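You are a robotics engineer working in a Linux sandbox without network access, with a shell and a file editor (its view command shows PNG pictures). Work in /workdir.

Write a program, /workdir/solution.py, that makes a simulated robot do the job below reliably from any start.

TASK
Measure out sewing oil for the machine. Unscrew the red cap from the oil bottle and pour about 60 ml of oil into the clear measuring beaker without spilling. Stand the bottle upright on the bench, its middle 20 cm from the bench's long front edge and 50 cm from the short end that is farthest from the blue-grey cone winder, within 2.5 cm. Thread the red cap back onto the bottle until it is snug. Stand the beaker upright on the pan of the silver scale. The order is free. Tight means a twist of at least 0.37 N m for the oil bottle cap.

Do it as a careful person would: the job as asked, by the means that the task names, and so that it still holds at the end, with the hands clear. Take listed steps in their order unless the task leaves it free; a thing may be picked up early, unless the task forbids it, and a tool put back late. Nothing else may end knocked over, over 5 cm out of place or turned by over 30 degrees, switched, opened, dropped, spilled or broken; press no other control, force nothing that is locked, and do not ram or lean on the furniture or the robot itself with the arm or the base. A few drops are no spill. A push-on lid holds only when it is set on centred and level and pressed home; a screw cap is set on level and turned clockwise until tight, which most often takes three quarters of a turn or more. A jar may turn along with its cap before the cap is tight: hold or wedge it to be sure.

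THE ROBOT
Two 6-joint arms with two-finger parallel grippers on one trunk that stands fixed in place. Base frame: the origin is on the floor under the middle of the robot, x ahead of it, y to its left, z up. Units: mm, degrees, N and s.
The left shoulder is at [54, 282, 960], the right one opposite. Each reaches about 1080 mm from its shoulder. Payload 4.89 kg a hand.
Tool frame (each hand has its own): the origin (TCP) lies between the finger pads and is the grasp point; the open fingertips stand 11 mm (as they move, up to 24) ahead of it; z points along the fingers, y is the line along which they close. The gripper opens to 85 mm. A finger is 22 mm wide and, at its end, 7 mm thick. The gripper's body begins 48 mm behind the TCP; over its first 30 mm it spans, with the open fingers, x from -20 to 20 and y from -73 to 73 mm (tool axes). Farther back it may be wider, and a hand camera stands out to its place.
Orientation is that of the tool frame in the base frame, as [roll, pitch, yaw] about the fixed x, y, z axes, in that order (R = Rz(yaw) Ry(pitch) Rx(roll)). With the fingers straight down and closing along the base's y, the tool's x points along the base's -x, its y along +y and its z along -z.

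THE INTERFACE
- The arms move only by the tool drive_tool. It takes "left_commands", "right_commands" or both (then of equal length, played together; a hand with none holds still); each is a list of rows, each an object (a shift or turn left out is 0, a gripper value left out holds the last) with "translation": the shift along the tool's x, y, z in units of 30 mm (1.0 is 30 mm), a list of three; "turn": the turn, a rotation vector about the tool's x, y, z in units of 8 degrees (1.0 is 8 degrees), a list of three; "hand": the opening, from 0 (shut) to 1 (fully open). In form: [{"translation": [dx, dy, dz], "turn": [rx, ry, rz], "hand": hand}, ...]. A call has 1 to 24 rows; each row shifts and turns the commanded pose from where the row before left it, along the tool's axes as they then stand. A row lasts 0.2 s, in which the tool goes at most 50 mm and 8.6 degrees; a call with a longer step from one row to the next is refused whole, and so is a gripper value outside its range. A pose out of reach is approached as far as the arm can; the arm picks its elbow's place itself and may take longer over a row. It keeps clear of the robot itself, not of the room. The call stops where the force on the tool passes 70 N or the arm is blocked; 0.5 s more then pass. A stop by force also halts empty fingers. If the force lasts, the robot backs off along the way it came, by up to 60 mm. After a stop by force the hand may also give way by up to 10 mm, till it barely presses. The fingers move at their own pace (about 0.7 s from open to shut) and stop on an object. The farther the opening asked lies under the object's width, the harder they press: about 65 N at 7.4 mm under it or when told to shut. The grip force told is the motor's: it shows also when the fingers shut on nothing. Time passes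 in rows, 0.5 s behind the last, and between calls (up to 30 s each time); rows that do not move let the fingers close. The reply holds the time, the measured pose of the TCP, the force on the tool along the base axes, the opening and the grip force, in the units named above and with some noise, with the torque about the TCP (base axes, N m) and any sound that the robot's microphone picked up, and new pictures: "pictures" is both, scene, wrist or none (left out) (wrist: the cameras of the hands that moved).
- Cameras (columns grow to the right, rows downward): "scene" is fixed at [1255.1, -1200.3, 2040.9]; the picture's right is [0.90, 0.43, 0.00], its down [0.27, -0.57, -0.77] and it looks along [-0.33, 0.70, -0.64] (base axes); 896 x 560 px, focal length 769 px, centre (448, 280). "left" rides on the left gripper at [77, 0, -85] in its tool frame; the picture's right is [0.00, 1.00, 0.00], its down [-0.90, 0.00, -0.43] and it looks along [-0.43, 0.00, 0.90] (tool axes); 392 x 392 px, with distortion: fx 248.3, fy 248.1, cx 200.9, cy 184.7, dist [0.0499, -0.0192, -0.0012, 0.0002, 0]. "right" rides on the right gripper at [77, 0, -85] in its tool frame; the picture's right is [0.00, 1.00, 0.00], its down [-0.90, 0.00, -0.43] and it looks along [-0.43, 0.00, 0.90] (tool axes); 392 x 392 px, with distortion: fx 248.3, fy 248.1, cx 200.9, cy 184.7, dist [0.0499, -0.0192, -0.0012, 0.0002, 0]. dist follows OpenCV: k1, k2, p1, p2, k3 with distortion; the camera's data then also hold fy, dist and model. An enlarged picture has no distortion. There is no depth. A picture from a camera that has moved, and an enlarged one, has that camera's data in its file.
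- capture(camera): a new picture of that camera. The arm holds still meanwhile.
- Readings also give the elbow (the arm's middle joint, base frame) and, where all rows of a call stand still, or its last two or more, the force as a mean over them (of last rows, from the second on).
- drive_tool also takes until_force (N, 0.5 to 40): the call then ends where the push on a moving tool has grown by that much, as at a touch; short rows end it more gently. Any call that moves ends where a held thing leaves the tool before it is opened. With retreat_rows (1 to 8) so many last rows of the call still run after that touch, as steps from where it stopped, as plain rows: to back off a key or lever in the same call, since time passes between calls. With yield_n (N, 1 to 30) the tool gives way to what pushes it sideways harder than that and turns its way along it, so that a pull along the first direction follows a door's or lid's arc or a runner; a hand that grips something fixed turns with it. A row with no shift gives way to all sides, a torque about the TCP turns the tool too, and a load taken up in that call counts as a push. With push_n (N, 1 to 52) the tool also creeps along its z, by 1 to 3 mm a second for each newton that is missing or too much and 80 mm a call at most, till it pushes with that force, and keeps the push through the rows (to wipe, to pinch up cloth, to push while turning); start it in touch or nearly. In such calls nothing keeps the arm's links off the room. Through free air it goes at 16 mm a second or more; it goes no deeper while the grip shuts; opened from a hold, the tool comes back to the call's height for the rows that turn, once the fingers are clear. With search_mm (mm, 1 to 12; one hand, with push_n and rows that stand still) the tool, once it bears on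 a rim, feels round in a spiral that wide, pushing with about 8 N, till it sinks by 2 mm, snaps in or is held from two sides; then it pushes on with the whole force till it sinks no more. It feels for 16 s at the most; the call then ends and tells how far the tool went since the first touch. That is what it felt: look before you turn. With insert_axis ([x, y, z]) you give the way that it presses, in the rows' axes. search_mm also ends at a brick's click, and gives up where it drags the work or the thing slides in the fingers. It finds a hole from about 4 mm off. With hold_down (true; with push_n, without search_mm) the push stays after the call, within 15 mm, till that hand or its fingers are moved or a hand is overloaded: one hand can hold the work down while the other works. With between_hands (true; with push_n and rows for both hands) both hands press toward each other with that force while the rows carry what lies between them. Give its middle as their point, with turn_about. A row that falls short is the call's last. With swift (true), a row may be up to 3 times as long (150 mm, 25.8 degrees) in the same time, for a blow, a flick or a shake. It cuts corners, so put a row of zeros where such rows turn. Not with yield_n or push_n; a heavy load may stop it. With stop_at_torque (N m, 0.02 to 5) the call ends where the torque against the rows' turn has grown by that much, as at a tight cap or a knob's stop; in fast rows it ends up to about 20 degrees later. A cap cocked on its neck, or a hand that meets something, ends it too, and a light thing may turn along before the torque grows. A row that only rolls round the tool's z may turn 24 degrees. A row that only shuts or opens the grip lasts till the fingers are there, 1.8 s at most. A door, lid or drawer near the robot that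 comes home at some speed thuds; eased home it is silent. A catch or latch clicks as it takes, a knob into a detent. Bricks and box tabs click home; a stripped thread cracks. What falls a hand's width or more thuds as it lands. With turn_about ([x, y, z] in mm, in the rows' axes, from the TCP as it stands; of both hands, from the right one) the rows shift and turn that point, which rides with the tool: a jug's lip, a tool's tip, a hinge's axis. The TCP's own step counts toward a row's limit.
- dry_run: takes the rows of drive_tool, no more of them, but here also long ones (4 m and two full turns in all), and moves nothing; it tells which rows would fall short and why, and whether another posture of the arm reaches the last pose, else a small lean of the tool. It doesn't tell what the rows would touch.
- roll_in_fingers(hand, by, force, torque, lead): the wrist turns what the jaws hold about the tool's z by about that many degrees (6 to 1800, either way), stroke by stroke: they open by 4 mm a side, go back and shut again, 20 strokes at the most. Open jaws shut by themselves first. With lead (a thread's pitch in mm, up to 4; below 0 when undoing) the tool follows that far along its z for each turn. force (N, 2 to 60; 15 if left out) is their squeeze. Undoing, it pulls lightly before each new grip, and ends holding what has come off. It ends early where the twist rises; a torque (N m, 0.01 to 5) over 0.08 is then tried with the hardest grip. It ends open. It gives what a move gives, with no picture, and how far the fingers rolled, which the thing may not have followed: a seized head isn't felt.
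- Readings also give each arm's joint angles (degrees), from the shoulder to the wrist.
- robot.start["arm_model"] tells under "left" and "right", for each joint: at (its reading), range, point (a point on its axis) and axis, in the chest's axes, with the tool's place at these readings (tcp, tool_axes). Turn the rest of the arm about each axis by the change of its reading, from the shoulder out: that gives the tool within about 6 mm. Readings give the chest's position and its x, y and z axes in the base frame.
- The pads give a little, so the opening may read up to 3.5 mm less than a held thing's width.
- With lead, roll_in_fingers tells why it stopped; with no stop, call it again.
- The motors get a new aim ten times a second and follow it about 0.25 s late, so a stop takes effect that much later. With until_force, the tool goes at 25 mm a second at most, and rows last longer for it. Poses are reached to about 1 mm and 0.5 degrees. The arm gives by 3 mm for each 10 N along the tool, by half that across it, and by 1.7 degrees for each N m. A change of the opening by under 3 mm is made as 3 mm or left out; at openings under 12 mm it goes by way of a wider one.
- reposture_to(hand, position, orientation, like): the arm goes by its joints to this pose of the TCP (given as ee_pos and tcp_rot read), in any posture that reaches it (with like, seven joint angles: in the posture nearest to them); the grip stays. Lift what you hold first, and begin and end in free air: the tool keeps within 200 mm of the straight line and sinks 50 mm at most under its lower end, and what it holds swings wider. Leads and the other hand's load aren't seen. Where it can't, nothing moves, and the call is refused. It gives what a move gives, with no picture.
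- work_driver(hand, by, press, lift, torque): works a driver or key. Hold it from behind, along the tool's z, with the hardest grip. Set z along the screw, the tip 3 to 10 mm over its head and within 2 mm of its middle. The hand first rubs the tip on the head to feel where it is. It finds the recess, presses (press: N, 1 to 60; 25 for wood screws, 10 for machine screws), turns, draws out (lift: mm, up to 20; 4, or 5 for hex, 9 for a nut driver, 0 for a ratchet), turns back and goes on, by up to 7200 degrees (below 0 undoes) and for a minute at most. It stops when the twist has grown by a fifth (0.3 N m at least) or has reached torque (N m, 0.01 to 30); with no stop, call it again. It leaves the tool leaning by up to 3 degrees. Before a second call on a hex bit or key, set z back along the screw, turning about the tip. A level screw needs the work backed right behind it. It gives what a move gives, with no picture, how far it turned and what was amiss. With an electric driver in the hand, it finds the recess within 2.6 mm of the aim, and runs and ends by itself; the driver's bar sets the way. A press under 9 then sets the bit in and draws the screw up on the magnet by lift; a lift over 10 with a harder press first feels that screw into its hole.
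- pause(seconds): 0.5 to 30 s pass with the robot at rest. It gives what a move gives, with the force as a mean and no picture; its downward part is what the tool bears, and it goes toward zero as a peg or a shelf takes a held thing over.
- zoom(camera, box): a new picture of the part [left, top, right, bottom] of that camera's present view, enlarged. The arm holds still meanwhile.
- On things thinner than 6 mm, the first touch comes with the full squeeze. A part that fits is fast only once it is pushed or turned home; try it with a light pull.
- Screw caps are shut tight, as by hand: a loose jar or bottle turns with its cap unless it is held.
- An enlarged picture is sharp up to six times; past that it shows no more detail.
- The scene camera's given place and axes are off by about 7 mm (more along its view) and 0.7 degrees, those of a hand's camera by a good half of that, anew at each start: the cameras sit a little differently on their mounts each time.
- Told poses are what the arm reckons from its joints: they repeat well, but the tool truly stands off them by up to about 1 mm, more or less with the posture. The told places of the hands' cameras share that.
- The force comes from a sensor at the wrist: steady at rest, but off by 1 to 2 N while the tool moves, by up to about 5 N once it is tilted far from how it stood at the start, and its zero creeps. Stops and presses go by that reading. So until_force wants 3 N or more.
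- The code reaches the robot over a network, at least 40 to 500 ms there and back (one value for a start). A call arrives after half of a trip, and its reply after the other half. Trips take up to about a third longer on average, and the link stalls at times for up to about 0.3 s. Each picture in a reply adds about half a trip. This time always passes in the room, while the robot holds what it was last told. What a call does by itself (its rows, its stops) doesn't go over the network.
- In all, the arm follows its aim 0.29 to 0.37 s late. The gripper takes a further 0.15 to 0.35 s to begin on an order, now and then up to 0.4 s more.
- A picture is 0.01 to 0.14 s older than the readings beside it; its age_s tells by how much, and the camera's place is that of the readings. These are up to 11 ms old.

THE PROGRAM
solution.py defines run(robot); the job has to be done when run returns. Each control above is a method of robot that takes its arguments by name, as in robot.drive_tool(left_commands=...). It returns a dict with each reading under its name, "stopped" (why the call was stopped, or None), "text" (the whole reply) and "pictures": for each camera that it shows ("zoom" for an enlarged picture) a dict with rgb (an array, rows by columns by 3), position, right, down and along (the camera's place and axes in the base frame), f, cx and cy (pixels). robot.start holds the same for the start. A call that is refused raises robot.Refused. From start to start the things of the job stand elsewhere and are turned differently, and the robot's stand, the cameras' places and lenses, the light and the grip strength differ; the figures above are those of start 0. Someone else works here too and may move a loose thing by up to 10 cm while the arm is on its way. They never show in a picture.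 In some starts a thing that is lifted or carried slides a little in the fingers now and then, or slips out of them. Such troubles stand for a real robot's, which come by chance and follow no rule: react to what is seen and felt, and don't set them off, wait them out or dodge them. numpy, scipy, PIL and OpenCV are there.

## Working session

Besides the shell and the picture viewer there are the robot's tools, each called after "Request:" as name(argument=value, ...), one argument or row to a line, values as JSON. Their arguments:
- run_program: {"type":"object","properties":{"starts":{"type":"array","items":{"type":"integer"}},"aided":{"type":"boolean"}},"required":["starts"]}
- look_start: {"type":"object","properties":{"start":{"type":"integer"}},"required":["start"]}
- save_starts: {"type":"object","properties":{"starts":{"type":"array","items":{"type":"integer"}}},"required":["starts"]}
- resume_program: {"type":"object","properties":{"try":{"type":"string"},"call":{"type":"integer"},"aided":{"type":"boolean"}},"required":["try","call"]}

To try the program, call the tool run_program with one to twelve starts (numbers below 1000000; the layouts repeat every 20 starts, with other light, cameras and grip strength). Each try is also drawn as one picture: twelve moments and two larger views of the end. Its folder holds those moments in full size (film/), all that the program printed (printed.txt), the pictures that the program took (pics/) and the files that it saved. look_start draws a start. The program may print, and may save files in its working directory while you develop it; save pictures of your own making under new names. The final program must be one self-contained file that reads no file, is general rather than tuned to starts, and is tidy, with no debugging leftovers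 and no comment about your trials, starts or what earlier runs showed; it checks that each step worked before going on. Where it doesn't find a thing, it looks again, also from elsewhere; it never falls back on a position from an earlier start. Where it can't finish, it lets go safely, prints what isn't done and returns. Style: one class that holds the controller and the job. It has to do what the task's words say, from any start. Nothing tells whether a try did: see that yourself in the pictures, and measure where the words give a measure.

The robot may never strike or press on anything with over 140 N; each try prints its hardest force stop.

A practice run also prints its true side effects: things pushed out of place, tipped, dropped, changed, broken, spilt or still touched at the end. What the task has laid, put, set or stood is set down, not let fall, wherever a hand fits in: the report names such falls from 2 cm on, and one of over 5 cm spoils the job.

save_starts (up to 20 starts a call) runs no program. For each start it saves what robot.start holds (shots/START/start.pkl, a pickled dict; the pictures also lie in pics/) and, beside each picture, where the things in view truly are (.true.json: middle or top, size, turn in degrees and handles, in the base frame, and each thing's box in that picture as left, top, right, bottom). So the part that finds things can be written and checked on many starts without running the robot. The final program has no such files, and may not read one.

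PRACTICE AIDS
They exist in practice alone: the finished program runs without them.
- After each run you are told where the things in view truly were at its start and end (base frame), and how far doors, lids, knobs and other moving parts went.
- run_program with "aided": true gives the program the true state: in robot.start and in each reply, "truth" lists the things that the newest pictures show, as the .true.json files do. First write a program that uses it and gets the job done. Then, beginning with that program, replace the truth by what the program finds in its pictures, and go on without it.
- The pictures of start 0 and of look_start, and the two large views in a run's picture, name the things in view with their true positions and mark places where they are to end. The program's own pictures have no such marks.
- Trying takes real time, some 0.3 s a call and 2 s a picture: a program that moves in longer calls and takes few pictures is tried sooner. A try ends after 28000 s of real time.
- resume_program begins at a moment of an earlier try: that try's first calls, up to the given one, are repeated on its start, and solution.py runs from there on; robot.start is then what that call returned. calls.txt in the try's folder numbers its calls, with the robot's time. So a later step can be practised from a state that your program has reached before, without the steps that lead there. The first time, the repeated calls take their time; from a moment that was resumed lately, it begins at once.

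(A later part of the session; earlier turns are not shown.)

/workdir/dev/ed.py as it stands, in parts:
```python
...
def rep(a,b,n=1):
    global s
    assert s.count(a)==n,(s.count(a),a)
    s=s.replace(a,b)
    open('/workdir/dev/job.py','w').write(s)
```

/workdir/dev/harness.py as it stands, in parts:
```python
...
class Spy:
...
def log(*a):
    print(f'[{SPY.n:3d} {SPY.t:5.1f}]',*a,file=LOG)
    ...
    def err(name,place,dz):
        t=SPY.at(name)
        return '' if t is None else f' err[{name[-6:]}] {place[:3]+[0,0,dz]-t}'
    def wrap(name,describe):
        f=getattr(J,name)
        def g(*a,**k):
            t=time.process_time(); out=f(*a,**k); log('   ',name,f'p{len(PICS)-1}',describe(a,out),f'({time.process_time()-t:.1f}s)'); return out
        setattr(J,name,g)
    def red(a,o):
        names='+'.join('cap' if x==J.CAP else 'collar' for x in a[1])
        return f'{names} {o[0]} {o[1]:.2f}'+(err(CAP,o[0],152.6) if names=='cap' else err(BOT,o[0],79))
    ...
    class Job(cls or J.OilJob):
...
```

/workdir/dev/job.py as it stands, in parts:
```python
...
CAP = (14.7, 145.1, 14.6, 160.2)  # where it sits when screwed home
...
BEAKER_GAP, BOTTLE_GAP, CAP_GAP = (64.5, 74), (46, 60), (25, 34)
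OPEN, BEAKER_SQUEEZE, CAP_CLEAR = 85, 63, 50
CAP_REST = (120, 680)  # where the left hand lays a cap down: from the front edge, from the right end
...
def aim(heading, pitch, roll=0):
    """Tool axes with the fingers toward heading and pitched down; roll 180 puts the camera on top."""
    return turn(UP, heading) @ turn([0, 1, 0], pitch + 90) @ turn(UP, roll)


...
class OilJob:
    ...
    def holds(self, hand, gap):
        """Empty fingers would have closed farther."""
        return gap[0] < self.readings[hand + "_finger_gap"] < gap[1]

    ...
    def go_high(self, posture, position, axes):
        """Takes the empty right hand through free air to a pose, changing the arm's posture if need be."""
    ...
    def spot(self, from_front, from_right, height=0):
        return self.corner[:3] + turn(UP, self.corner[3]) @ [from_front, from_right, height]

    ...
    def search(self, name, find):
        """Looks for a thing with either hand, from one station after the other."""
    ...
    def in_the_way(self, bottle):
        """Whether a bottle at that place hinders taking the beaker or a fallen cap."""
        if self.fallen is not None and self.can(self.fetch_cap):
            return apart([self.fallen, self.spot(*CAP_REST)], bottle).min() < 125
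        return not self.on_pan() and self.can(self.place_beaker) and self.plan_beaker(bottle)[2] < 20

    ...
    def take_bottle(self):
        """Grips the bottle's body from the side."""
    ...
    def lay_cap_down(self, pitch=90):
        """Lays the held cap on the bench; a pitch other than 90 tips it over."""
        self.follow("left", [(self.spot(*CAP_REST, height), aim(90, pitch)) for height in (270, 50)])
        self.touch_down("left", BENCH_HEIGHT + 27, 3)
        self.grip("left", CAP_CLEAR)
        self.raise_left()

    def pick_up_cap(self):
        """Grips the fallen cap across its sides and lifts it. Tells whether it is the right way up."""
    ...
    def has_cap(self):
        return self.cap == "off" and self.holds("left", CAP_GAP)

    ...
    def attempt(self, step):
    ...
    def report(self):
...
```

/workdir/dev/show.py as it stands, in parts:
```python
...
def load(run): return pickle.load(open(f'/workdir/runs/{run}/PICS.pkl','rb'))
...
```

```bash
cd /workdir; sed -n 780,1300p dev/job.py
```

```text
        return not self.on_pan() and self.can(self.place_beaker) and self.plan_beaker(bottle)[2] < 20

    def plan_bottle(self):
        """Where to stand the held bottle and the way there: the goal, or the nearest place that is out of the way."""
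        tcp, axes = self.pose("right")
        spots = [self.goal] + [self.spot(u, v) for u in (120, 200, 280) for v in (340, 420, 580, 660)]
        load = np.array([(0, 0, z, BOTTLE_RADIUS + 2) for z in (-50, -15, 20)])
        for spot in sorted(spots, key=lambda place: apart(place, self.goal)):
            end = np.r_[spot[:2], tcp[2]]
            way, room = self.plan_carry(tcp, axes, end, load, self.beaker_posts()[-1:])
            if room > 6 and not self.in_the_way(spot):
                return spot, way
        raise RuntimeError("there is no room to stand the bottle")

    # ------------------------------------------------------------ the steps

    def survey(self):
        self.corner = self.find_corner()
        self.calibrate()
        self.corner = self.find_corner()
        goal = self.find_goal()
        self.scale = self.search("scale", self.find_scale)
        self.goal = goal

    def find_things(self):
        if self.bottle is None:
            self.bottle = self.search("bottle", self.find_bottle)
        if self.beaker is None:
            self.beaker = self.search("beaker", self.find_beaker)

    def close_in(self, place, grip, axes, standoffs, see):
        """Steps the open right hand up to a thing, looking again at each stand-off (back, up).
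        Returns where the thing is, or None if it is gone, and whether the hand is round it."""
        for back, up in standoffs:
            self.move("right", place + (grip + up) * UP - back * axes[:, 2], axes, speed=90 + back / 2)
            expected, place = place, see(place)
            if place is None or apart(place, expected) > 8 + back / 12:
                self.shift("right", min(back - 200, 0) * axes[:, 2], speed=120)
                return place, False
        if apart(place, expected) > 2.5:
            self.move("right", place + grip * UP, axes, speed=60)
        return place, True

    def place_beaker(self):
        """Stands the empty beaker on the scale's pan."""
        axes, way, room = self.plan_beaker(self.bottle)
        if room < 8:
            self.take_bottle()
            return
        self.park_left()
        self.go_high("steep", self.beaker + BEAKER_GRIP * UP - 260 * axes[:, 2], axes)
        self.beaker, there = self.close_in(self.beaker, BEAKER_GRIP, axes, [(190, 0), (120, 0), (60, 0), (0, 0)],
                                           lambda place: self.see_beaker("right", place))
        if not there:
            raise RuntimeError("the beaker isn't where it was")
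        self.beaker = None
        self.grip("right", BEAKER_SQUEEZE)
        self.check_hold("right", BEAKER_GAP, "beaker")
        self.shift("right", (way[-1][0][2] - self.pose("right")[0][2]) * UP, speed=70)
        self.check_hold("right", BEAKER_GAP, "beaker")
        self.follow("right", way, speed=150, spin=35)
        self.check_hold("right", BEAKER_GAP, "beaker")
        self.touch_down("right", self.scale[2] + BEAKER_GRIP, 3)
        self.back_off()
        self.beaker = self.see_beaker("right", self.on_scale(PAN))
        self.check_pan()

    def check_hold(self, hand, gap, name):
        if not self.holds(hand, gap):
            raise RuntimeError(f"the {name} isn't in the {hand} hand")

    def check_pan(self):
        if not self.on_pan():
            raise RuntimeError("the beaker isn't on the pan")

    def take_bottle(self):
        """Grips the bottle's body from the side."""
        tcp = self.bottle + BOTTLE_GRIP * UP
        posts = self.beaker_posts()
        if self.fallen is not None:
            posts.append((*self.fallen[:2], CAP[0], self.fallen[2] + 2 * CAP[0]))
        axes, room = self.plan_grasp(tcp, (0,), 180, "level", posts)
        if room < -5:
            self.bottle = self.beaker = None
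            raise RuntimeError("there is no room to take the bottle")
        self.park_left()
        self.go_high("level", tcp + 200 * UP - 200 * axes[:, 2], aim(bearing(axes[:, 2]), 10, 180))
        self.bottle, there = self.close_in(self.bottle, BOTTLE_GRIP, axes, [(190, 50), (120, 0), (60, 0), (0, 0)],
                                           self.see_bottle)
        if not there:
            raise RuntimeError("the bottle isn't where it was")
        self.grip("right", 0)
        self.check_hold("right", BOTTLE_GAP, "bottle")
        self.hold = np.array([-BOTTLE_GRIP, 0.0, 0.0])
        self.feel_hold()
        self.first_hold = self.hold
        self.standing = apart(self.bottle, self.goal) < 10 and not self.in_the_way(self.bottle)

    def stand_bottle(self):
        """Stands the held bottle in its place and keeps hold of it, unless it has slid in the fingers."""
        self.standing = False
        self.feel_hold()
        if self.bottle[2] < self.ground(self.bottle, 60) + 10:
            self.shift("right", (self.ground(self.bottle, 60) + 14 - self.bottle[2]) * UP, speed=60)
        spot, way = self.plan_bottle()
        self.follow("right", way, speed=130, spin=35)
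        self.feel_hold()
        self.shift("right", np.r_[(spot - self.bottle)[:2], 0], speed=40)
        self.touch_down("right", BENCH_HEIGHT - self.hold[0], 4)
        self.feel_hold()
        if apart(self.bottle, spot) > 8 or self.bottle[2] > BENCH_HEIGHT + 6:
            raise RuntimeError("the bottle doesn't stand where it should")
        self.standing = True
        if np.linalg.norm(self.hold - self.first_hold) > 4:  # it may lean, and rights itself when let go
            self.release_bottle()

    def over_bottle(self, height):
        """Brings the left hand, pointing down, over the held bottle with its TCP at that height."""
        self.raise_left()
        self.move("left", self.resting(self.bottle) + 275 * UP, aim(-20, 90))
        self.move("left", self.resting(self.bottle) + height * UP, speed=120)

    def sight_cap(self):
        """Brings the open left hand over the capped bottle. Returns the bottle's place as seen from there."""
        self.grip("left", CAP_CLEAR)
        self.over_bottle(CAP_GRIP + 35)
        # Seen from two opposite sides, the camera's own errors cancel.
        foot, sightings = self.resting(self.bottle), []
        for angle in (15, -165):
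            self.roll_left(angle)
            picture = self.look("left", foot + CAP_MIDDLE * UP, 40)
            place, score = fit_red(picture, [CAP, COLLAR], around(foot, (10, 10, 0), 2))
            if score < 0.25:
                raise RuntimeError("the cap can't be seen from above")
            sightings.append(place)
        return np.mean(sightings, 0)

    def unscrew(self):
        """Takes the cap off the held bottle and keeps it in the left hand."""
        foot = self.sight_cap()
        for _ in range(3):
            self.move("left", foot + CAP_GRIP * UP, speed=60)
            self.grip("left", 0)
            self.check_hold("left", CAP_GAP, "cap")
            self.cap = "loose"
            self.roll_left(-150, step=4)
            for angle, step in ((-120, 6), (165, 15)):
                if self.roll_left(angle, step, THREAD_PITCH, stop_at_torque=0.4):
                    raise RuntimeError("the cap binds on its thread")
            unscrewed = self.pose("left")[0]
            if not self.shift("left", 20 * UP, speed=20, until_force=6):
                self.cap = "off"
                self.raise_left()
                self.check_hold("left", CAP_GAP, "cap")
                return
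            self.move("left", unscrewed, speed=30)
            self.grip("left", CAP_CLEAR)
            self.roll_left(-165)
        raise RuntimeError("the cap doesn't come off")

    def watch_scale(self):
        """Holds the left camera where it sees both the display and the beaker, clear of the pour."""
        eye = self.on_scale(PAN) + [-178, 260, 262] + self.failures["pour"] * np.array([-25, -10, 10])
        sight = (self.on_scale(PAN) + self.on_scale(DISPLAY)) / 2 + 20 * UP - eye
        axes = aim(bearing(sight), np.degrees(np.arctan2(-sight[2], np.hypot(*sight[:2]))) + 6)
        self.raise_left()
        self.move("left", eye - axes @ CAMERA_MOUNT, axes)

    def beaker_has_moved(self):
        """Whether the left camera sees the beaker elsewhere on the pan than it was."""
        place = self.see_beaker("left", self.beaker)
        if place is not None and apart(place, self.beaker) < 12:
            return False
        self.beaker = place
        self.check_pan()
        return True

    def pour_pose(self, tilt):
        """The right hand's pose that tilts the bottle with its lip on the pouring path."""
        beside, above = (np.interp(tilt, POUR_PATH[:, 0], POUR_PATH[:, column]) for column in (1, 2))
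        upright = aim(POUR_HEADING, 0, 180)
        axes = upright @ turn(UP, -tilt)
        lip = self.beaker + beside * upright[:, 1] + (BEAKER[3] + above) * UP
        return lip - axes @ (self.hold + [NECK_TOP, -NECK_RADIUS, 0]), axes

    def pour(self):
        """Carries the open bottle to the beaker, pours by the scale's reading and carries it back."""
        self.watch_scale()
        self.beaker_has_moved()
        if self.empty is None:
            self.empty = self.weigh()
        tcp, axes = self.pose("right")
        way = [(tcp + 18 * UP, axes)]
        for offset, heading in (([-150, 30, 18], 18), ([-110, -95, 18], POUR_HEADING)):
            axes = aim(heading, 0, 180)
            way.append((self.beaker + offset - axes @ self.hold, axes))
        self.standing = False
        self.move("right", *way[0], speed=60)
        self.follow("right", way[1:] + [self.pour_pose(0)], speed=130, spin=35)
        try:
            self.feel_hold()
            if self.beaker_has_moved():
                raise RuntimeError("the beaker has moved on the pan")
            self.meter_oil()
        finally:
            if self.holds("right", BOTTLE_GAP):
                self.follow("right", way[::-1], speed=130, spin=35)

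    def meter_oil(self):
        """Tilts the bottle over the beaker, ever more gently as the amount nears, and rights it again."""
        tilts = [tilt for tilt in POUR_PATH[:, 0] if tilt <= DRY_TILT]
        tilt = DRY_TILT
        try:
            self.follow("right", [self.pour_pose(angle) for angle in tilts], speed=80, spin=20)
            while self.lacks_oil():
                self.move("right", *self.pour_pose(tilt), spin=12)
                before = self.readings["time_s"], self.oil
                while True:
                    self.check_hold("right", BOTTLE_GAP, "bottle")
                    self.move("right", *self.pour_pose(tilt), spin=12)
                    self.oil = self.weigh() - self.empty
                    flow = (self.oil - before[1]) / (self.readings["time_s"] - before[0])
                    before = self.readings["time_s"], self.oil
                    missing = OIL_GRAMS - self.oil
                    if missing < 0.3 + 0.4 * flow:
                        break
                    if flow < np.clip(missing / 5, 0.6, 5):
                        tilt += 2 if self.oil < 1 else 1 if missing > 20 else 0.5
                    if tilt > POUR_PATH[-1, 0]:
                        raise RuntimeError("no more oil comes")
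                self.move("right", *self.pour_pose(DRY_TILT), spin=25)
                self.pause(0.8)
                self.oil = self.weigh() - self.empty
                tilt -= 1
        finally:
            if self.holds("right", BOTTLE_GAP):
                reached = np.degrees(np.arccos(np.clip(self.pose("right")[1][2, 0], -1, 1)))
                back = [self.pour_pose(angle) for angle in tilts[::-1] if angle < reached or angle == 0]
                self.follow("right", back, speed=80, spin=25)

    def seat_cap(self):
        """Sets the held cap over the neck until it rests on the thread. Returns the neck's place."""
        self.over_bottle(CAP_GRIP + 48)
        self.roll_left(150)
        for _ in range(4):
            tcp = self.pose("left")[0]
            picture = self.look("left", tcp - 38 * UP, 50)
            neck, neck_score = fit_red(picture, [COLLAR], around(self.resting(self.bottle), (8, 8, 0), 1))
            cap, cap_score = fit_red(picture, [CAP], around(tcp - (CAP_GRIP - 6) * UP, (8, 8, 14), 2), (1, 1, 1))
            if min(neck_score, cap_score) < 0.25:
                raise RuntimeError("the cap and the neck can't both be seen")
            self.shift("left", np.r_[(neck - cap)[:2], 0], speed=30)
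            if apart(neck, cap) < 1:
                break
        home = tcp[2] - (cap[2] - neck[2])  # the TCP's height with the cap screwed home
        self.shift("left", (home + 18 - self.pose("left")[0][2]) * UP, speed=60)
        self.shift("left", -22 * UP, speed=10, until_force=3)
        if 8 < self.pose("left")[0][2] - home < 16:  # it rests on the neck's rim
            self.drive("left", [{"translation": [0, 0, 0]}] * 3, push_n=8, search_mm=4)
        self.check_hold("left", CAP_GAP, "cap")
        if self.pose("left")[0][2] - home > 8:
            raise RuntimeError("the cap doesn't go over the neck")
        return self.pose("left")[0] + (cap - tcp) * [1, 1, 0]

    def screw_home(self, axis):
        """Turns the cap that lies on the neck clockwise until it is snug."""
        self.cap = "loose"
        for _ in range(3):
            self.grip("left", CAP_CLEAR - 8)
            self.move("left", np.r_[axis[:2], BENCH_HEIGHT + CAP_GRIP + 2], speed=40)
            self.roll_left(160)
            at_rest = self.readings["left_torque"][2]
            self.grip("left", 0)
            self.check_hold("left", CAP_GAP, "cap")
            if self.roll_left(-130, step=14, push_n=6, stop_at_torque=0.15):
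                break
        torque = 0
        while torque < SNUG_TORQUE and self.readings["left_joint angles"][-1] > -170:
            self.drive("left", [{"turn": [0, 0, 2 / 8]}])
            torque = self.readings["left_torque"][2] - at_rest
        self.grip("left", CAP_CLEAR)
        self.raise_left()
        height = self.cap_height()
        if height is None:
            self.cap = "off"
        elif torque >= SNUG_TORQUE:
            self.cap = "snug" if height < SNUG_HEIGHT else "crossed"
        if self.cap != "snug":
            raise RuntimeError(f"the cap is {self.cap}, not snug")

    def recap(self):
        self.screw_home(self.seat_cap())

    def tighten(self):
        self.screw_home(self.sight_cap())

    def release_bottle(self):
        """Lets go of the standing bottle and sees where it is, and whether a lost cap lies on it."""
        self.back_off()
        self.bottle, self.standing = self.resting(self.bottle), True
        place = self.see_bottle(self.bottle)
        if place is None or apart(place, self.bottle) > 12:
            self.bottle = place
        if place is not None and self.cap == "off" and not self.has_cap() and self.cap_height() is not None:
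            self.cap = "loose"
        self.rise("right", 280)

    def inspect(self):
        """Makes sure that the scale still bears the beaker with its oil."""
        self.watch_scale()
        grams = self.weigh()
        self.park_left()
        if abs(grams - self.empty - self.oil) > 10:
            self.beaker = None
            raise RuntimeError("the scale doesn't bear the beaker with its oil")
        self.inspected = True

    def lay_cap_down(self, pitch=90):
        """Lays the held cap on the bench; a pitch other than 90 tips it over."""
        self.follow("left", [(self.spot(*CAP_REST, height), aim(90, pitch)) for height in (270, 50)])
        self.touch_down("left", BENCH_HEIGHT + 27, 3)
        self.grip("left", CAP_CLEAR)
        self.raise_left()

    def pick_up_cap(self):
        """Grips the fallen cap across its sides and lifts it. Tells whether it is the right way up."""
        self.move("left", self.fallen + 200 * UP, aim(0, 90), opening=CAP_CLEAR)
        picture = self.look("left", self.fallen + 10 * UP, 45)
        middle, axis, score = fit_fallen_cap(picture, self.fallen)
        if score < 0.25:
            raise RuntimeError("the cap isn't where it was")
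        inverted = axis is None and is_hollow(picture, middle)
        grasps = []
        for heading in range(-60, 121, 30) if axis is None else [axis]:
            axes = aim(heading, 45 if inverted else 90)
            tcp = middle - (CAP_GRIP - CAP_MIDDLE) * axes[:, 2] + 5 * inverted * UP  # the fingers' corners clear
            room = clearance(hand_balls(tcp, axes), self.bottle_posts(self.bottle) + self.beaker_posts())
            grasps.append((min(room, 30) - 0.05 * abs(heading), room, tcp, axes))
        _, room, tcp, axes = max(grasps, key=lambda grasp: grasp[0])
        if room < 0:
            raise RuntimeError("there is no room to take the cap")
        self.follow("left", [(tcp + height * UP, axes) for height in (200, 60)], speed=120)
        self.move("left", tcp, until_force=4)
        self.grip("left", 0)
        self.check_hold("left", CAP_GAP, "cap")
        self.rise("left", 270)
        self.check_hold("left", CAP_GAP, "cap")
        return axis is None and not inverted

    def fetch_cap(self):
        """Gets back a cap that has slipped out of the hand. One that lies on its side or its top is
        tipped over, always in the same sense, until it lies the right way up."""
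        self.fallen = self.search("cap", self.find_fallen_cap)
        if self.in_the_way(self.bottle):
            self.take_bottle()
            return
        self.go_high("steep", self.spot(0, 0, 400), aim(0, 90))
        for _ in range(5):
            if self.pick_up_cap():
                self.fallen = None
                return
            self.lay_cap_down(135)
            self.fallen = self.spot(*CAP_REST)
        raise RuntimeError("the cap doesn't come to lie the right way up")

    def clear_hands(self):
        """After a mishap: sets down what the right hand grips, and draws both hands back. A cap is kept."""
        if self.readings["left_finger_gap"] < CAP_CLEAR - 5 and not self.has_cap():
            self.grip("left", CAP_CLEAR)
        self.rise("left", 270)
        if self.readings["right_finger_gap"] < OPEN - 5:
            place, at_bottle = self.resting(self.pose("right")[0]), self.posture == "level"
            if self.holds("right", (10, OPEN) if at_bottle else BEAKER_GAP):
                self.touch_down("right", place[2] + (BOTTLE_GRIP if at_bottle else BEAKER_GRIP), 3)
            if at_bottle:
                self.bottle = place
                self.release_bottle()
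            else:
                self.back_off()
        self.rise("right", 280)

    # ------------------------------------------------------------ the job

    def can(self, step):
        return self.failures[step.__name__] < self.TRIES

    def lacks_oil(self):
        return self.oil < OIL_GRAMS - 2.5

    def on_pan(self):
        return self.beaker is not None and apart(self.beaker, self.on_scale(PAN)) < 30

    def at_goal(self):
        return self.standing and self.bottle is not None and apart(self.bottle, self.goal) < 14

    def has_cap(self):
        return self.cap == "off" and self.holds("left", CAP_GAP)

    def first(self, *steps):
        """Of pairs (due, step), the first step that is due and hasn't failed too often, or None."""
        return next((step for due, step in steps if due and self.can(step)), None)

    def next_step(self):
        if self.goal is None:
            return self.first((True, self.survey))
        to_pour = self.on_pan() and self.lacks_oil() and self.can(self.pour)
        work = self.first((self.cap == "loose", self.tighten),
                          (self.cap == "crossed" or self.cap == "snug" and to_pour, self.unscrew),
                          (self.cap == "off" and to_pour, self.pour),
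                          (self.has_cap(), self.recap))
        if self.holds("right", BOTTLE_GAP):
            return (work or self.release_bottle) if self.standing else self.stand_bottle
        known = self.bottle is not None and self.beaker is not None
        return self.first((not known, self.find_things),
                          (known and not self.on_pan(), self.place_beaker),
                          (known and self.cap_is_lost(), self.fetch_cap),
                          (known and (work or not self.at_goal()) and self.can(self.stand_bottle), self.take_bottle),
                          (self.has_cap(), self.lay_cap_down),
                          (self.on_pan() and self.oil and not self.inspected, self.inspect))

    def attempt(self, step):
        try:
            step()
            return True
        except (RuntimeError, self.robot.Refused) as trouble:
            print(f"{step.__name__}: {trouble}")
            self.failures[step.__name__] += 1
            return False

    def run(self):
        for _ in range(40):
            step = self.next_step()
            if step is None:
                break
            if not self.attempt(step):
                self.attempt(self.clear_hands)
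        self.attempt(self.clear_hands)
        self.report()

    def report(self):
        tasks = {"stand the beaker on the scale": self.on_pan(),
                 "pour 60 ml of oil": abs(self.oil - OIL_GRAMS) < 5,
                 "stand the bottle in its place": self.goal is not None and self.at_goal(),
                 "screw the cap on snug": self.cap == "snug"}
        undone = [task for task, done in tasks.items() if not done]
        print(f"Poured {self.oil} g of oil.", "Not done: " + "; ".join(undone) + "." if undone else "All is done.")


def run(robot):
    OilJob(robot).run()
```

```bash
cd /workdir; cat dev/harness.py dev/base.py dev/ed.py dev/show.py; cat solution.py; ls runs | tail -5; ls; ls shots | head -30
```

```text
"""dev only: wraps job.py with logging; the job itself never sees the truth"""
import sys,pickle,time,traceback,copy,numpy as np
import job as J
np.set_printoptions(precision=1,suppress=True,linewidth=200)
BOT,BEA,CAP='sewing oil bottle','measuring beaker','oil bottle cap'
class Spy:
    def __init__(s,robot):
        s.r=robot; s.start=robot.start; s.Refused=robot.Refused; s.truth={}; s.n=0; s.t=0; s.gap={}; s.cmd={}; s.step=None; s.inject=None; s.note(robot.start)
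        import os
        if os.path.exists('/workdir/dev/inject.txt'):
            for n,v in eval(open('/workdir/dev/inject.txt').read()).items():
                st=pickle.load(open(f'/workdir/shots/{n}/start.pkl','rb'))
                if np.linalg.norm(np.subtract(st['right_ee_pos'],robot.start['right_ee_pos']))<2: s.inject=v
    def note(s,r):
        for t in r.get('truth',[]): s.truth[t['name']]=t
        s.t=r.get('time_s',s.t)
        for h in('left','right'):
            if h+'_finger_gap' in r: s.gap[h]=r[h+'_finger_gap']
        return r
    def __getattr__(s,name):
        f=getattr(s.r,name)
        def call(**k):
            s.n+=1
            if name=='drive_tool' and s.inject and s.inject[0]!='perturb':
                step,hand,gap,minrows=s.inject; rows=k.get(hand+'_commands')
                if rows and s.step==step and gap[0]<s.gap[hand]<gap[1] and len(rows)>=minrows and len(k)==1 and np.linalg.norm(np.sum([r.get('translation',[0,0,0]) for r in rows],0))>1.5:
                    s.inject=None; log('INJECT',step,hand)
                    f(**{hand+'_commands':rows[:len(rows)//2]+[{'hand':min(1,(gap[1]+6)/85)}]}); f(**{hand+'_commands':[{'hand':min(1,(gap[1]+6)/85)}]*2})
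                    r=dict(s.note(f(**{hand+'_commands':[{'hand':s.cmd[hand]}]})))
                    r['stopped']='injected slip'; return r
            for h in('left','right'):
                for row in k.get(h+'_commands',[]):
                    if 'hand' in row: s.cmd[h]=row['hand']
            r=s.note(f(**k))
            if r.get('stopped') and 'asked' not in r['stopped']: log('STOPPED',name,r['stopped'][:200])
            for l in r['text'].split('\n'):
                if any(w in l for w in('sound','heard','microphone','short','reach')): log('TEXT',l[:200])
            return r
        return call
    def at(s,n):
        t=s.truth.get(n)
        return None if t is None else np.array(t.get('centre',t.get('top')),float)
def log(*a):
    print(f'[{SPY.n:3d} {SPY.t:5.1f}]',*a,file=LOG)
def run(robot,cls=None):
    global SPY,LOG
    LOG=open('log.txt','w',buffering=1); SPY=Spy(robot); PICS=[]
    J.print=lambda *a:(print(*a),log('PRINT',*a))
    def err(name,place,dz):
        t=SPY.at(name)
        return '' if t is None else f' err[{name[-6:]}] {place[:3]+[0,0,dz]-t}'
    def wrap(name,describe):
        f=getattr(J,name)
        def g(*a,**k):
            t=time.process_time(); out=f(*a,**k); log('   ',name,f'p{len(PICS)-1}',describe(a,out),f'({time.process_time()-t:.1f}s)'); return out
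        setattr(J,name,g)
    def red(a,o):
        names='+'.join('cap' if x==J.CAP else 'collar' for x in a[1])
        return f'{names} {o[0]} {o[1]:.2f}'+(err(CAP,o[0],152.6) if names=='cap' else err(BOT,o[0],79))
    wrap('fit_red',red)
    wrap('fit_beaker',lambda a,o:f'{o[0]} {o[1]:.2f}'+err(BEA,o[0],42.5))
    for n in('fit_scale','fit_corner','fit_mount'): wrap(n,lambda a,o:f'{o[0]} {o[1]:.2f}')
    wrap('read_display',lambda a,o:f'{o} tilt {np.degrees(np.arccos(min(1,job.pose("right")[1][2,0]))):.1f}')
    wrap('largest_blue_grey',lambda a,o:f'{o}')
    class Job(cls or J.OilJob):
        def look(s,hand,at=None,half=None):
            p=super().look(hand,at,half); q=dict(p); q.update(cam=hand,truth=copy.deepcopy(SPY.truth),call=SPY.n); PICS.append(q); return p
        def attempt(s,step):
            log('STEP',step.__name__); SPY.step=step.__name__; return super().attempt(step)
        def grip(s,hand,opening):
            super().grip(hand,opening); log('   grip',hand,opening,s.readings[hand+'_finger_gap'],s.readings[hand+'_gripper_force'])
        def follow(s,hand,way,**k):
            st=super().follow(hand,way,**k)
            if 'until_force' in k: log('   guarded',hand,st,s.pose(hand)[0],s.readings[hand+'_force'])
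            return st
        def roll_left(s,angle,*a,**k):
            st=super().roll_left(angle,*a,**k); log('   roll',angle,k,st,s.readings['left_joint angles'][-1],s.pose('left')[0],s.readings['left_torque'][2]); return st
        def cap_height(s):
            h=super().cap_height(); log('   cap_height',h,'torque',s.readings['left_torque']); return h
        def take_bottle(s):
            if SPY.inject and SPY.inject[0]=='perturb':
                s.bottle=s.bottle+np.r_[SPY.inject[1:],0]; SPY.inject=None; log('PERTURB')
            super().take_bottle()
        def feel_hold(s):
            super().feel_hold(); log('   hold',s.hold)
    job=Job(SPY)
    try: job.run()
    except Exception: log(traceback.format_exc()); raise
    finally:
        log('END goal',job.goal,'failures',dict(job.failures))
        pickle.dump(PICS,open('PICS.pkl','wb'))
import numpy as np, cv2, pickle
from scipy.spatial.transform import Rotation as Rot
UP=np.array([0,0,1.0])
def unit(v):
    v=np.asarray(v,float); return v/np.linalg.norm(v)
def turn(axis,deg):
    return Rot.from_rotvec(unit(axis)*np.radians(deg)).as_matrix()
def aim(heading,pitch,roll=0.0):
    """fingers toward heading, pitched down by pitch; roll 0: camera below/behind (as at start), 180: camera above."""
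    h=np.radians(heading); p=np.radians(pitch)
    z=np.array([np.cos(h)*np.cos(p),np.sin(h)*np.cos(p),-np.sin(p)])
    y=np.array([-np.sin(h),np.cos(h),0]); x=np.cross(y,z)
    return np.column_stack([x,y,z])@turn([0,0,1],roll)
def project(pic,P):
    d=np.asarray(P,float)-pic['position']
    z=d@pic['along']; u=d@pic['right']/z; v=d@pic['down']/z
    if 'dist' in pic:
        k1,k2,p1,p2,k3=pic['dist']; r2=u*u+v*v; g=1+r2*(k1+r2*(k2+r2*k3))
        u,v=u*g+2*p1*u*v+p2*(r2+2*u*u), v*g+p1*(r2+2*v*v)+2*p2*u*v
    return np.stack([pic['cx']+pic['f']*u,pic['cy']+pic.get('fy',pic['f'])*v],-1)
class Base:
    def __init__(s,robot,start=None):
        s.robot=robot; st=start or robot.start
        s.now=dict(robot.start if robot else st); s.model=st.get('arm_model'); s.chest=np.array(st['chest position'])
        s.pics=dict(st['pictures']); s.truth={}
        s.note(st)
    def note(s,r):
        for t in r.get('truth',[]): s.truth[t['name']]=t
        if 'left_ee_pos' in r: s.now=r
        return r
    def pose(s,h):
        return np.array(s.now[h+'_ee_pos'],float),Rot.from_euler('xyz',s.now[h+'_tcp_rot'],degrees=True).as_matrix()
    def fk(s,h,q):
        m=s.model[h]; R=np.eye(3); t=np.zeros(3); pts=[]; axes=[]
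        for a,p,q0,qi in zip(m['axis'],m['point'],m['at'],q):
            a=np.array(a,float); p=np.array(p,float)
            pts.append(R@p+t+s.chest); axes.append(R@a)
            if a.any():
                Ri=turn(a,qi-q0); t=R@(p-Ri@p)+t; R=R@Ri
        return R@m['tcp']+t+s.chest,R@np.array(m['tool_axes']).T,np.array(pts),np.array(axes)
    def ik(s,h,p,R,q):
        q=np.array(q,float)
        for i in range(60):
            pp,RR,pts,ax=s.fk(h,q)
            e=np.r_[p-pp,200*Rot.from_matrix(R@RR.T).as_rotvec()]
            if np.linalg.norm(e)<0.3: break
            J=np.vstack([np.cross(ax,pp-pts).T,200*ax.T])
            dq=J.T@np.linalg.solve(J@J.T+25*np.eye(6),e)
            q+=np.degrees(dq*min(1,0.4/np.abs(dq).max()))
        else: return None
        return q
    def rows(s,h,way,speed=200,spin=35,about=None):
        p,R=s.pose(h); out=[]
        for p1,R1 in way:
            p1=np.array(p1,float)
            w=Rot.from_matrix(R.T@R1).as_rotvec()
            n=max(1,int(np.ceil(max(np.linalg.norm(p1-p)/(speed*.2),np.degrees(np.linalg.norm(w))/(spin*.2)))))
            for i in range(n):
                Ri=R@Rot.from_rotvec(w*i/n).as_matrix()
                out.append(dict(translation=list(Ri.T@(p1-p)/n/30),turn=list(np.degrees(w)/n/8)))
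            p,R=p1,R1
        return out
    def drive(s,h,rows,**k):
        for i in range(0,len(rows),24):
            r=s.note(s.robot.drive_tool(**{h+'_commands':rows[i:i+24]},**k))
            if r['stopped']:
                if 'asked' not in r['stopped']: print('STOPPED',r['stopped'][:120])
                break
        return r
    def move(s,h,p,R=None,speed=200,spin=35,hand=None,**k):
        if R is None: R=s.pose(h)[1]
        rows=s.rows(h,[(p,R)],speed,spin)
        if hand is not None: rows[0]['hand']=hand/85
        return s.drive(h,rows,**k)
    def grip(s,h,mm):
        return s.drive(h,[dict(hand=mm/85)])
    def show(s,tag,h):
        n=s.now
        print(tag,'t',n['time_s'],h,n[h+'_ee_pos'],n[h+'_tcp_rot'],'F',n[h+'_force'],n[h+'_torque'],'gap',n[h+'_finger_gap'],n[h+'_gripper_force'],'q',n[h+'_joint angles'])
        extra=[l for l in n['text'].split('\n') if not l.startswith(('left_','right_','chest','time_s','left joints','right joints'))]
        if extra: print('   ',extra)
    def cam(s,c):
        if c=='scene': return s.pics[c]
        p,R=s.pose(c); o=dict(s.pics[c])
        o.update(position=p+R@[77,0,-85],right=R@[0,1,0],down=R@[-.903,0,-.43],along=R@[-.43,0,.903])
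        return o
    def zoom(s,c,P,half):
        cam=s.cam(c); u,v=project(cam,P); r=half*cam['f']/((np.array(P)-cam['position'])@cam['along'])
        H,W=cam['rgb'].shape[:2]; rx=r*W/H
        u=np.clip(u,rx,W-rx); v=np.clip(v,r,H-r)
        return s.note(s.robot.zoom(camera=c,box=[float(max(0,u-rx)),float(max(0,v-r)),float(min(W,u+rx)),float(min(H,v+r))]))['pictures']['zoom']
    def capture(s,c):
        return s.note(s.robot.capture(camera=c))['pictures'][c]
    def repose(s,h,p,R,like=None):
        k={} if like is None else dict(like=[float(x) for x in like])
        return s.note(s.robot.reposture_to(hand=h,position=[float(x) for x in p],orientation=[float(x) for x in Rot.from_matrix(R).as_euler('xyz',degrees=True)],**k))
    def view(s,eye,target,spin=0):
        """tool pose that puts the hand camera at eye looking at target"""
        d=np.array(target,float)-eye
        R=aim(np.degrees(np.arctan2(d[1],d[0])),np.degrees(np.arctan2(-d[2],np.hypot(d[0],d[1]))),spin)@turn([0,1,0],25.5)
        return np.array(eye)-R@[77,0,-85],R
def resumed(robot,start):
    st=pickle.load(open(f'/workdir/shots/{start}/start.pkl','rb'))
    b=Base(robot,st); b.note(robot.start); return b
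def head(p): return np.degrees(np.arctan2(p[1]+420,p[0]-60))
import warnings; warnings.filterwarnings('ignore')
np.set_printoptions(precision=1,suppress=True,linewidth=200)
def tr(b,*names):
    for n in names:
        t=b.truth[n]; print('   TRUE',n,{k:v for k,v in t.items() if k not in('name','size','box')})
PROF=np.array([(27.8,0),(27.8,106),(26.5,113),(12.5,137),(14.5,137),(14.5,140),(12,140),(12,158)])
def vol_at(tilt):
    z=np.arange(1.5,158,1.0); r=np.interp(z,[0,106,113,137,158],[27,27,25.7,11.5,11.3])
    t=np.radians(tilt)
    d=-11.3+(158-z)*np.cos(t)/np.sin(t)
    c=np.clip(d/r,-1,1)
    return (r*r*(np.pi-np.arccos(c)+c*np.sqrt(1-c*c))).sum()/1000
s=open('/workdir/dev/job.py').read()
def rep(a,b,n=1):
    global s
    assert s.count(a)==n,(s.count(a),a)
    s=s.replace(a,b)
    open('/workdir/dev/job.py','w').write(s)
import sys,pickle,numpy as np,cv2
from data import tile,lab
def load(run): return pickle.load(open(f'/workdir/runs/{run}/PICS.pkl','rb'))
if __name__=='__main__':
    ims=[]
    for a in sys.argv[1:]:
        if a.startswith('@'): D=load(a[1:]); r=a[1:]
        else: ims.append(lab(cv2.resize(D[int(a)]['rgb'],(392,392)),r[-8:]+' '+a))
    tile(ims,4,392)
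import sys; sys.path.insert(0,'/workdir/dev')
from base import *
import cv2
def run(robot):
    b=resumed(robot,11)
    def sh(t): print(t,b.now['time_s'],b.now['left_ee_pos'],b.now['left_force'],b.now['left_finger_gap'],b.now['left_gripper_force'],b.now['stopped'])
    sh('start'); ims=[b.capture('left')['rgb'],b.capture('right')['rgb']]
    for i in range(6):
        b.move('left',b.pose('left')[0]-[0,0,10],speed=50); sh('down')
        if b.now['stopped']: break
    ims.append(b.capture('left')['rgb'])
    cv2.imwrite('/workdir/dev/v.png',np.hstack(ims)[...,::-1])
026_start108
026_start109
026_start110
026_start111
027_start111
dev
pics
runs
shots
solution.py
start0
0
1
10
11
12
13
14
15
16
17
18
19
2
3
4
5
6
7
8
9
```

```bash
cd /workdir/dev; cat > e6.py <<'EOF'
from ed import rep
rep('''        """Gets back a cap that has slipped out of the hand. One that lies on its side or its top is
        tipped over, always in the same sense, until it lies the right way up."""
        self.fallen = self.search("cap", self.find_fallen_cap)
        if self.in_the_way(self.bottle):
            self.take_bottle()
            return
        self.go_high("steep", self.spot(0, 0, 400), aim(0, 90))
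        for _ in range(5):
            if self.pick_up_cap():
                self.fallen = None
                return
            self.lay_cap_down(135)
            self.fallen = self.spot(*CAP_REST)
        raise RuntimeError("the cap doesn't come to lie the right way up")
''','''        """Gets back a cap that has slipped out of the hand. One that lies on its side or its top is
        only tipped over, always in the same sense, so that in the end it lies the right way up."""
        if not self.holds("left", CAP_GAP):
            self.fallen = self.search("cap", self.find_fallen_cap)
            if self.in_the_way(self.bottle):
                self.take_bottle()
                return
            self.go_high("steep", self.spot(0, 0, 400), aim(0, 90))
            if self.pick_up_cap():
                self.fallen = None
                return
        self.lay_cap_down(135)
''')
rep('''        if self.readings["left_finger_gap"] < CAP_CLEAR - 5 and not self.has_cap():
''','''        if self.readings["left_finger_gap"] < CAP_CLEAR - 5 and not (self.cap == "off" and self.holds("left", CAP_GAP)):
''')
rep('''        return self.cap == "off" and self.holds("left", CAP_GAP)

    def first''','''        """Whether the left hand holds the cap the right way up."""
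        return self.cap == "off" and self.fallen is None and self.holds("left", CAP_GAP)

    def first''')
rep('''(known and self.cap_is_lost(), self.fetch_cap),''','''(known and self.cap == "off" and not self.has_cap(), self.fetch_cap),''')
rep('''                          (self.has_cap(), self.lay_cap_down),
''','')
rep('''        self.attempt(self.clear_hands)
        self.report()''','''        self.attempt(self.clear_hands)
        if self.holds("left", CAP_GAP):
            self.attempt(self.lay_cap_down)
        self.report()''')
EOF
python3 e6.py
python3 - <<'EOF'
s=open('/workdir/dev/harness.py').read()
s=s.replace("    wrap('largest_blue_grey'","    wrap('fit_fallen_cap',lambda a,o:f'{o[0]} {o[1]} {o[2]:.2f}'+err(CAP,o[0],0)+str(SPY.truth.get(CAP)))\n    wrap('is_hollow',lambda a,o:f'{o}')\n    wrap('largest_blue_grey'")
s=s.replace("    def red(a,o):\n","    def red(a,o):\n        if QUIET[0]: return None\n")
s=s.replace("t=time.process_time(); out=f(*a,**k); log('   ',name,f'p{len(PICS)-1}',describe(a,out),f'({time.process_time()-t:.1f}s)'); return out",
"t=time.process_time(); q=QUIET[0]; QUIET[0]=q or name=='fit_fallen_cap'; out=f(*a,**k); QUIET[0]=q; d=describe(a,out)\n            if d is not None: log('   ',name,f'p{len(PICS)-1}',d,f'({time.process_time()-t:.1f}s)')\n            return out")
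s=s.replace("class Spy:","QUIET=[False]\nclass Spy:")
s=s.replace("log('STEP',step.__name__); SPY.step=step.__name__;","log('STEP',step.__name__); SPY.step=step.__name__; STATES[SPY.n]=copy.deepcopy({k:v for k,v in s.__dict__.items() if k!='robot'});")
s=s.replace("SPY=Spy(robot); PICS=[]","SPY=Spy(robot); PICS=[]; STATES={}")
s=s.replace("def run(robot,cls=None):","def run(robot,cls=None,resume=None):")
s=s.replace("    job=Job(SPY)\n","""    if resume:
        job=Job.__new__(Job); job.__dict__.update(pickle.load(open(f'/workdir/runs/{resume[0]}/STATES.pkl','rb'))[resume[1]]); job.robot=SPY; job.readings=robot.start; SPY.n=resume[1]; job.failures.clear()
    else: job=Job(SPY)
""")
s=s.replace("pickle.dump(PICS,open('PICS.pkl','wb'))","pickle.dump(PICS,open('PICS.pkl','wb')); pickle.dump(STATES,open('STATES.pkl','wb'))")
open('/workdir/dev/harness.py','w').write(s)
EOF
cat > ../solution.py <<'EOF'
import sys; sys.path.insert(0,'/workdir/dev')
import harness
def run(robot):
    harness.run(robot)
EOF
python3 -c "import harness"; awk 'length>120' job.py
echo "{18:('pour','left',(25,34),4),17:('unscrew','left',(25,34),2)}" > inject.txt
```

```text
(no output)
```

Request:
run_program(
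  starts=[111,17,18],
  aided=true,
)

```text
start 111: the program ran to its end; ended at 198 s after 172 calls; force stops 0; side effects: none; picture: runs/028_start111/film.png
truly, at the start (base frame, mm): sewing oil bottle middle [713.0, 102.0, 879.0], turned 160.0 degrees; measuring beaker middle [827.0, 53.0, 843.0], turned 99.0 degrees; work bench top top [720.0, 450.0, 800.0], turned -90.0 degrees; bench scale pan top [928.0, -190.0, 818.0], turned -90.0 degrees; oil bottle cap middle [713.0, 102.0, 953.0], turned 160.0 degrees; bench scale tare button middle [824.0, -245.0, 819.0], slid to -0.0 (shut 0.0, open 2.0)
truly, at the end (base frame, mm): sewing oil bottle middle [689.0, 202.0, 879.0], turned 173.0 degrees; measuring beaker middle [925.0, -193.0, 861.0], turned 22.0 degrees; work bench top top [720.0, 450.0, 800.0], turned -90.0 degrees; bench scale pan top [928.0, -190.0, 818.0], turned -90.0 degrees; oil bottle cap middle [689.0, 202.0, 954.0], turned -145.0 degrees; gauge plunger middle [910.0, 500.0, 983.0], slid to 49.8 (shut 0.0, open 50.0)
truly, parts that move: bench scale tare button slides from 0 (shut) to 2 (open) mm: -0 at the start, -0 to -0 on the way, -0 at the end; gauge plunger slides from 0 (shut) to 50 (open) mm: 49.8 at the start, 49.8 to 49.8 on the way, 49.8 at the end; print button slides from 0 (shut) to 5 (open) mm: -0 at the start, -0 to -0 on the way, -0 at the end; printer lid turns from 0 (shut) to 105 (open) degrees: -0 at the start, -0 to -0 on the way, -0 at the end; thickness gauge needle turns from -5 (shut) to 305 (open) degrees: 298.8 at the start, 298.8 to 298.8 on the way, 298.8 at the end
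Poured 51 g of oil. All is done.

start 17: the program ran to its end; ended at 363 s after 255 calls; force stops 0; side effects: none; picture: runs/028_start17/film.png
truly, at the start (base frame, mm): sewing oil bottle middle [705.0, 102.0, 879.0], turned 74.0 degrees; measuring beaker middle [564.0, -199.0, 843.0], turned 171.0 degrees; work bench top top [720.0, 450.0, 800.0], turned -90.0 degrees; bench scale pan top [928.0, -190.0, 818.0], turned -90.0 degrees; oil bottle cap middle [705.0, 102.0, 953.0], turned 74.0 degrees
truly, at the end (base frame, mm): sewing oil bottle middle [693.0, 195.0, 879.0], turned 88.0 degrees; measuring beaker middle [925.0, -189.0, 861.0], turned 163.0 degrees; work bench top top [720.0, 450.0, 800.0], turned -90.0 degrees; bench scale pan top [928.0, -190.0, 818.0], turned -90.0 degrees; oil bottle cap middle [693.0, 195.0, 954.0], turned -170.0 degrees; gauge plunger middle [910.0, 500.0, 983.0], slid to 49.8 (shut 0.0, open 50.0)
truly, parts that move: bench scale tare button slides from 0 (shut) to 2 (open) mm: -0 at the start, -0 to -0 on the way, -0 at the end; gauge plunger slides from 0 (shut) to 50 (open) mm: 49.8 at the start, 49.8 to 49.8 on the way, 49.8 at the end; print button slides from 0 (shut) to 5 (open) mm: -0 at the start, -0 to -0 on the way, -0 at the end; thickness gauge needle turns from -5 (shut) to 305 (open) degrees: 298.8 at the start, 298.8 to 298.8 on the way, 298.8 at the end
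unscrew: the left arm was stopped: injected slip
Poured 53 g of oil. All is done.

start 18: the program ran to its end; ended at 229 s after 185 calls; force stops 0; side effects: none; picture: runs/028_start18/film.png
truly, at the start (base frame, mm): sewing oil bottle middle [714.0, 154.0, 879.0], turned -32.0 degrees; measuring beaker middle [663.0, -25.0, 843.0], turned -73.0 degrees; work bench top top [670.0, 500.0, 800.0], turned -90.0 degrees; bench scale pan top [878.0, -140.0, 818.0], turned -90.0 degrees; oil bottle cap middle [714.0, 154.0, 953.0], turned -32.0 degrees; bench scale tare button middle [774.0, -195.0, 819.0], slid to -0.0 (shut 0.0, open 2.0); gauge plunger middle [860.0, 550.0, 983.0], slid to 49.8 (shut 0.0, open 50.0); bench scale middle [860.0, -140.0, 809.0], turned -90.0 degrees
truly, at the end (base frame, mm): sewing oil bottle middle [642.0, 248.0, 879.0], turned -25.0 degrees; measuring beaker middle [878.0, -142.0, 861.0], turned -87.0 degrees; work bench top top [670.0, 500.0, 800.0], turned -90.0 degrees; bench scale pan top [878.0, -141.0, 818.0], turned -90.0 degrees; gauge plunger middle [860.0, 550.0, 983.0], slid to 49.8 (shut 0.0, open 50.0); oil bottle cap middle [819.0, -37.0, 808.0], turned -49.0 degrees
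truly, parts that move: bench scale tare button slides from 0 (shut) to 2 (open) mm: -0 at the start, -0 to -0 on the way, -0 at the end; gauge plunger slides from 0 (shut) to 50 (open) mm: 49.8 at the start, 49.8 to 49.8 on the way, 49.8 at the end; print button slides from 0 (shut) to 5 (open) mm: -0 at the start, -0 to -0 on the way, -0 at the end; printer lid turns from 0 (shut) to 105 (open) degrees: -0 at the start, -0 to -0 on the way, -0 at the end; thickness gauge needle turns from -5 (shut) to 305 (open) degrees: 298.8 at the start, 298.8 to 298.8 on the way, 298.8 at the end
pour: the left arm was stopped: injected slip
fetch_cap: the cap isn't in the left hand
fetch_cap: the right hand fell short of its aim
fetch_cap: the right hand fell short of its aim
fetch_cap: the right hand fell short of its aim
Poured 52 g of oil. Not done: screw the cap on snug.
```

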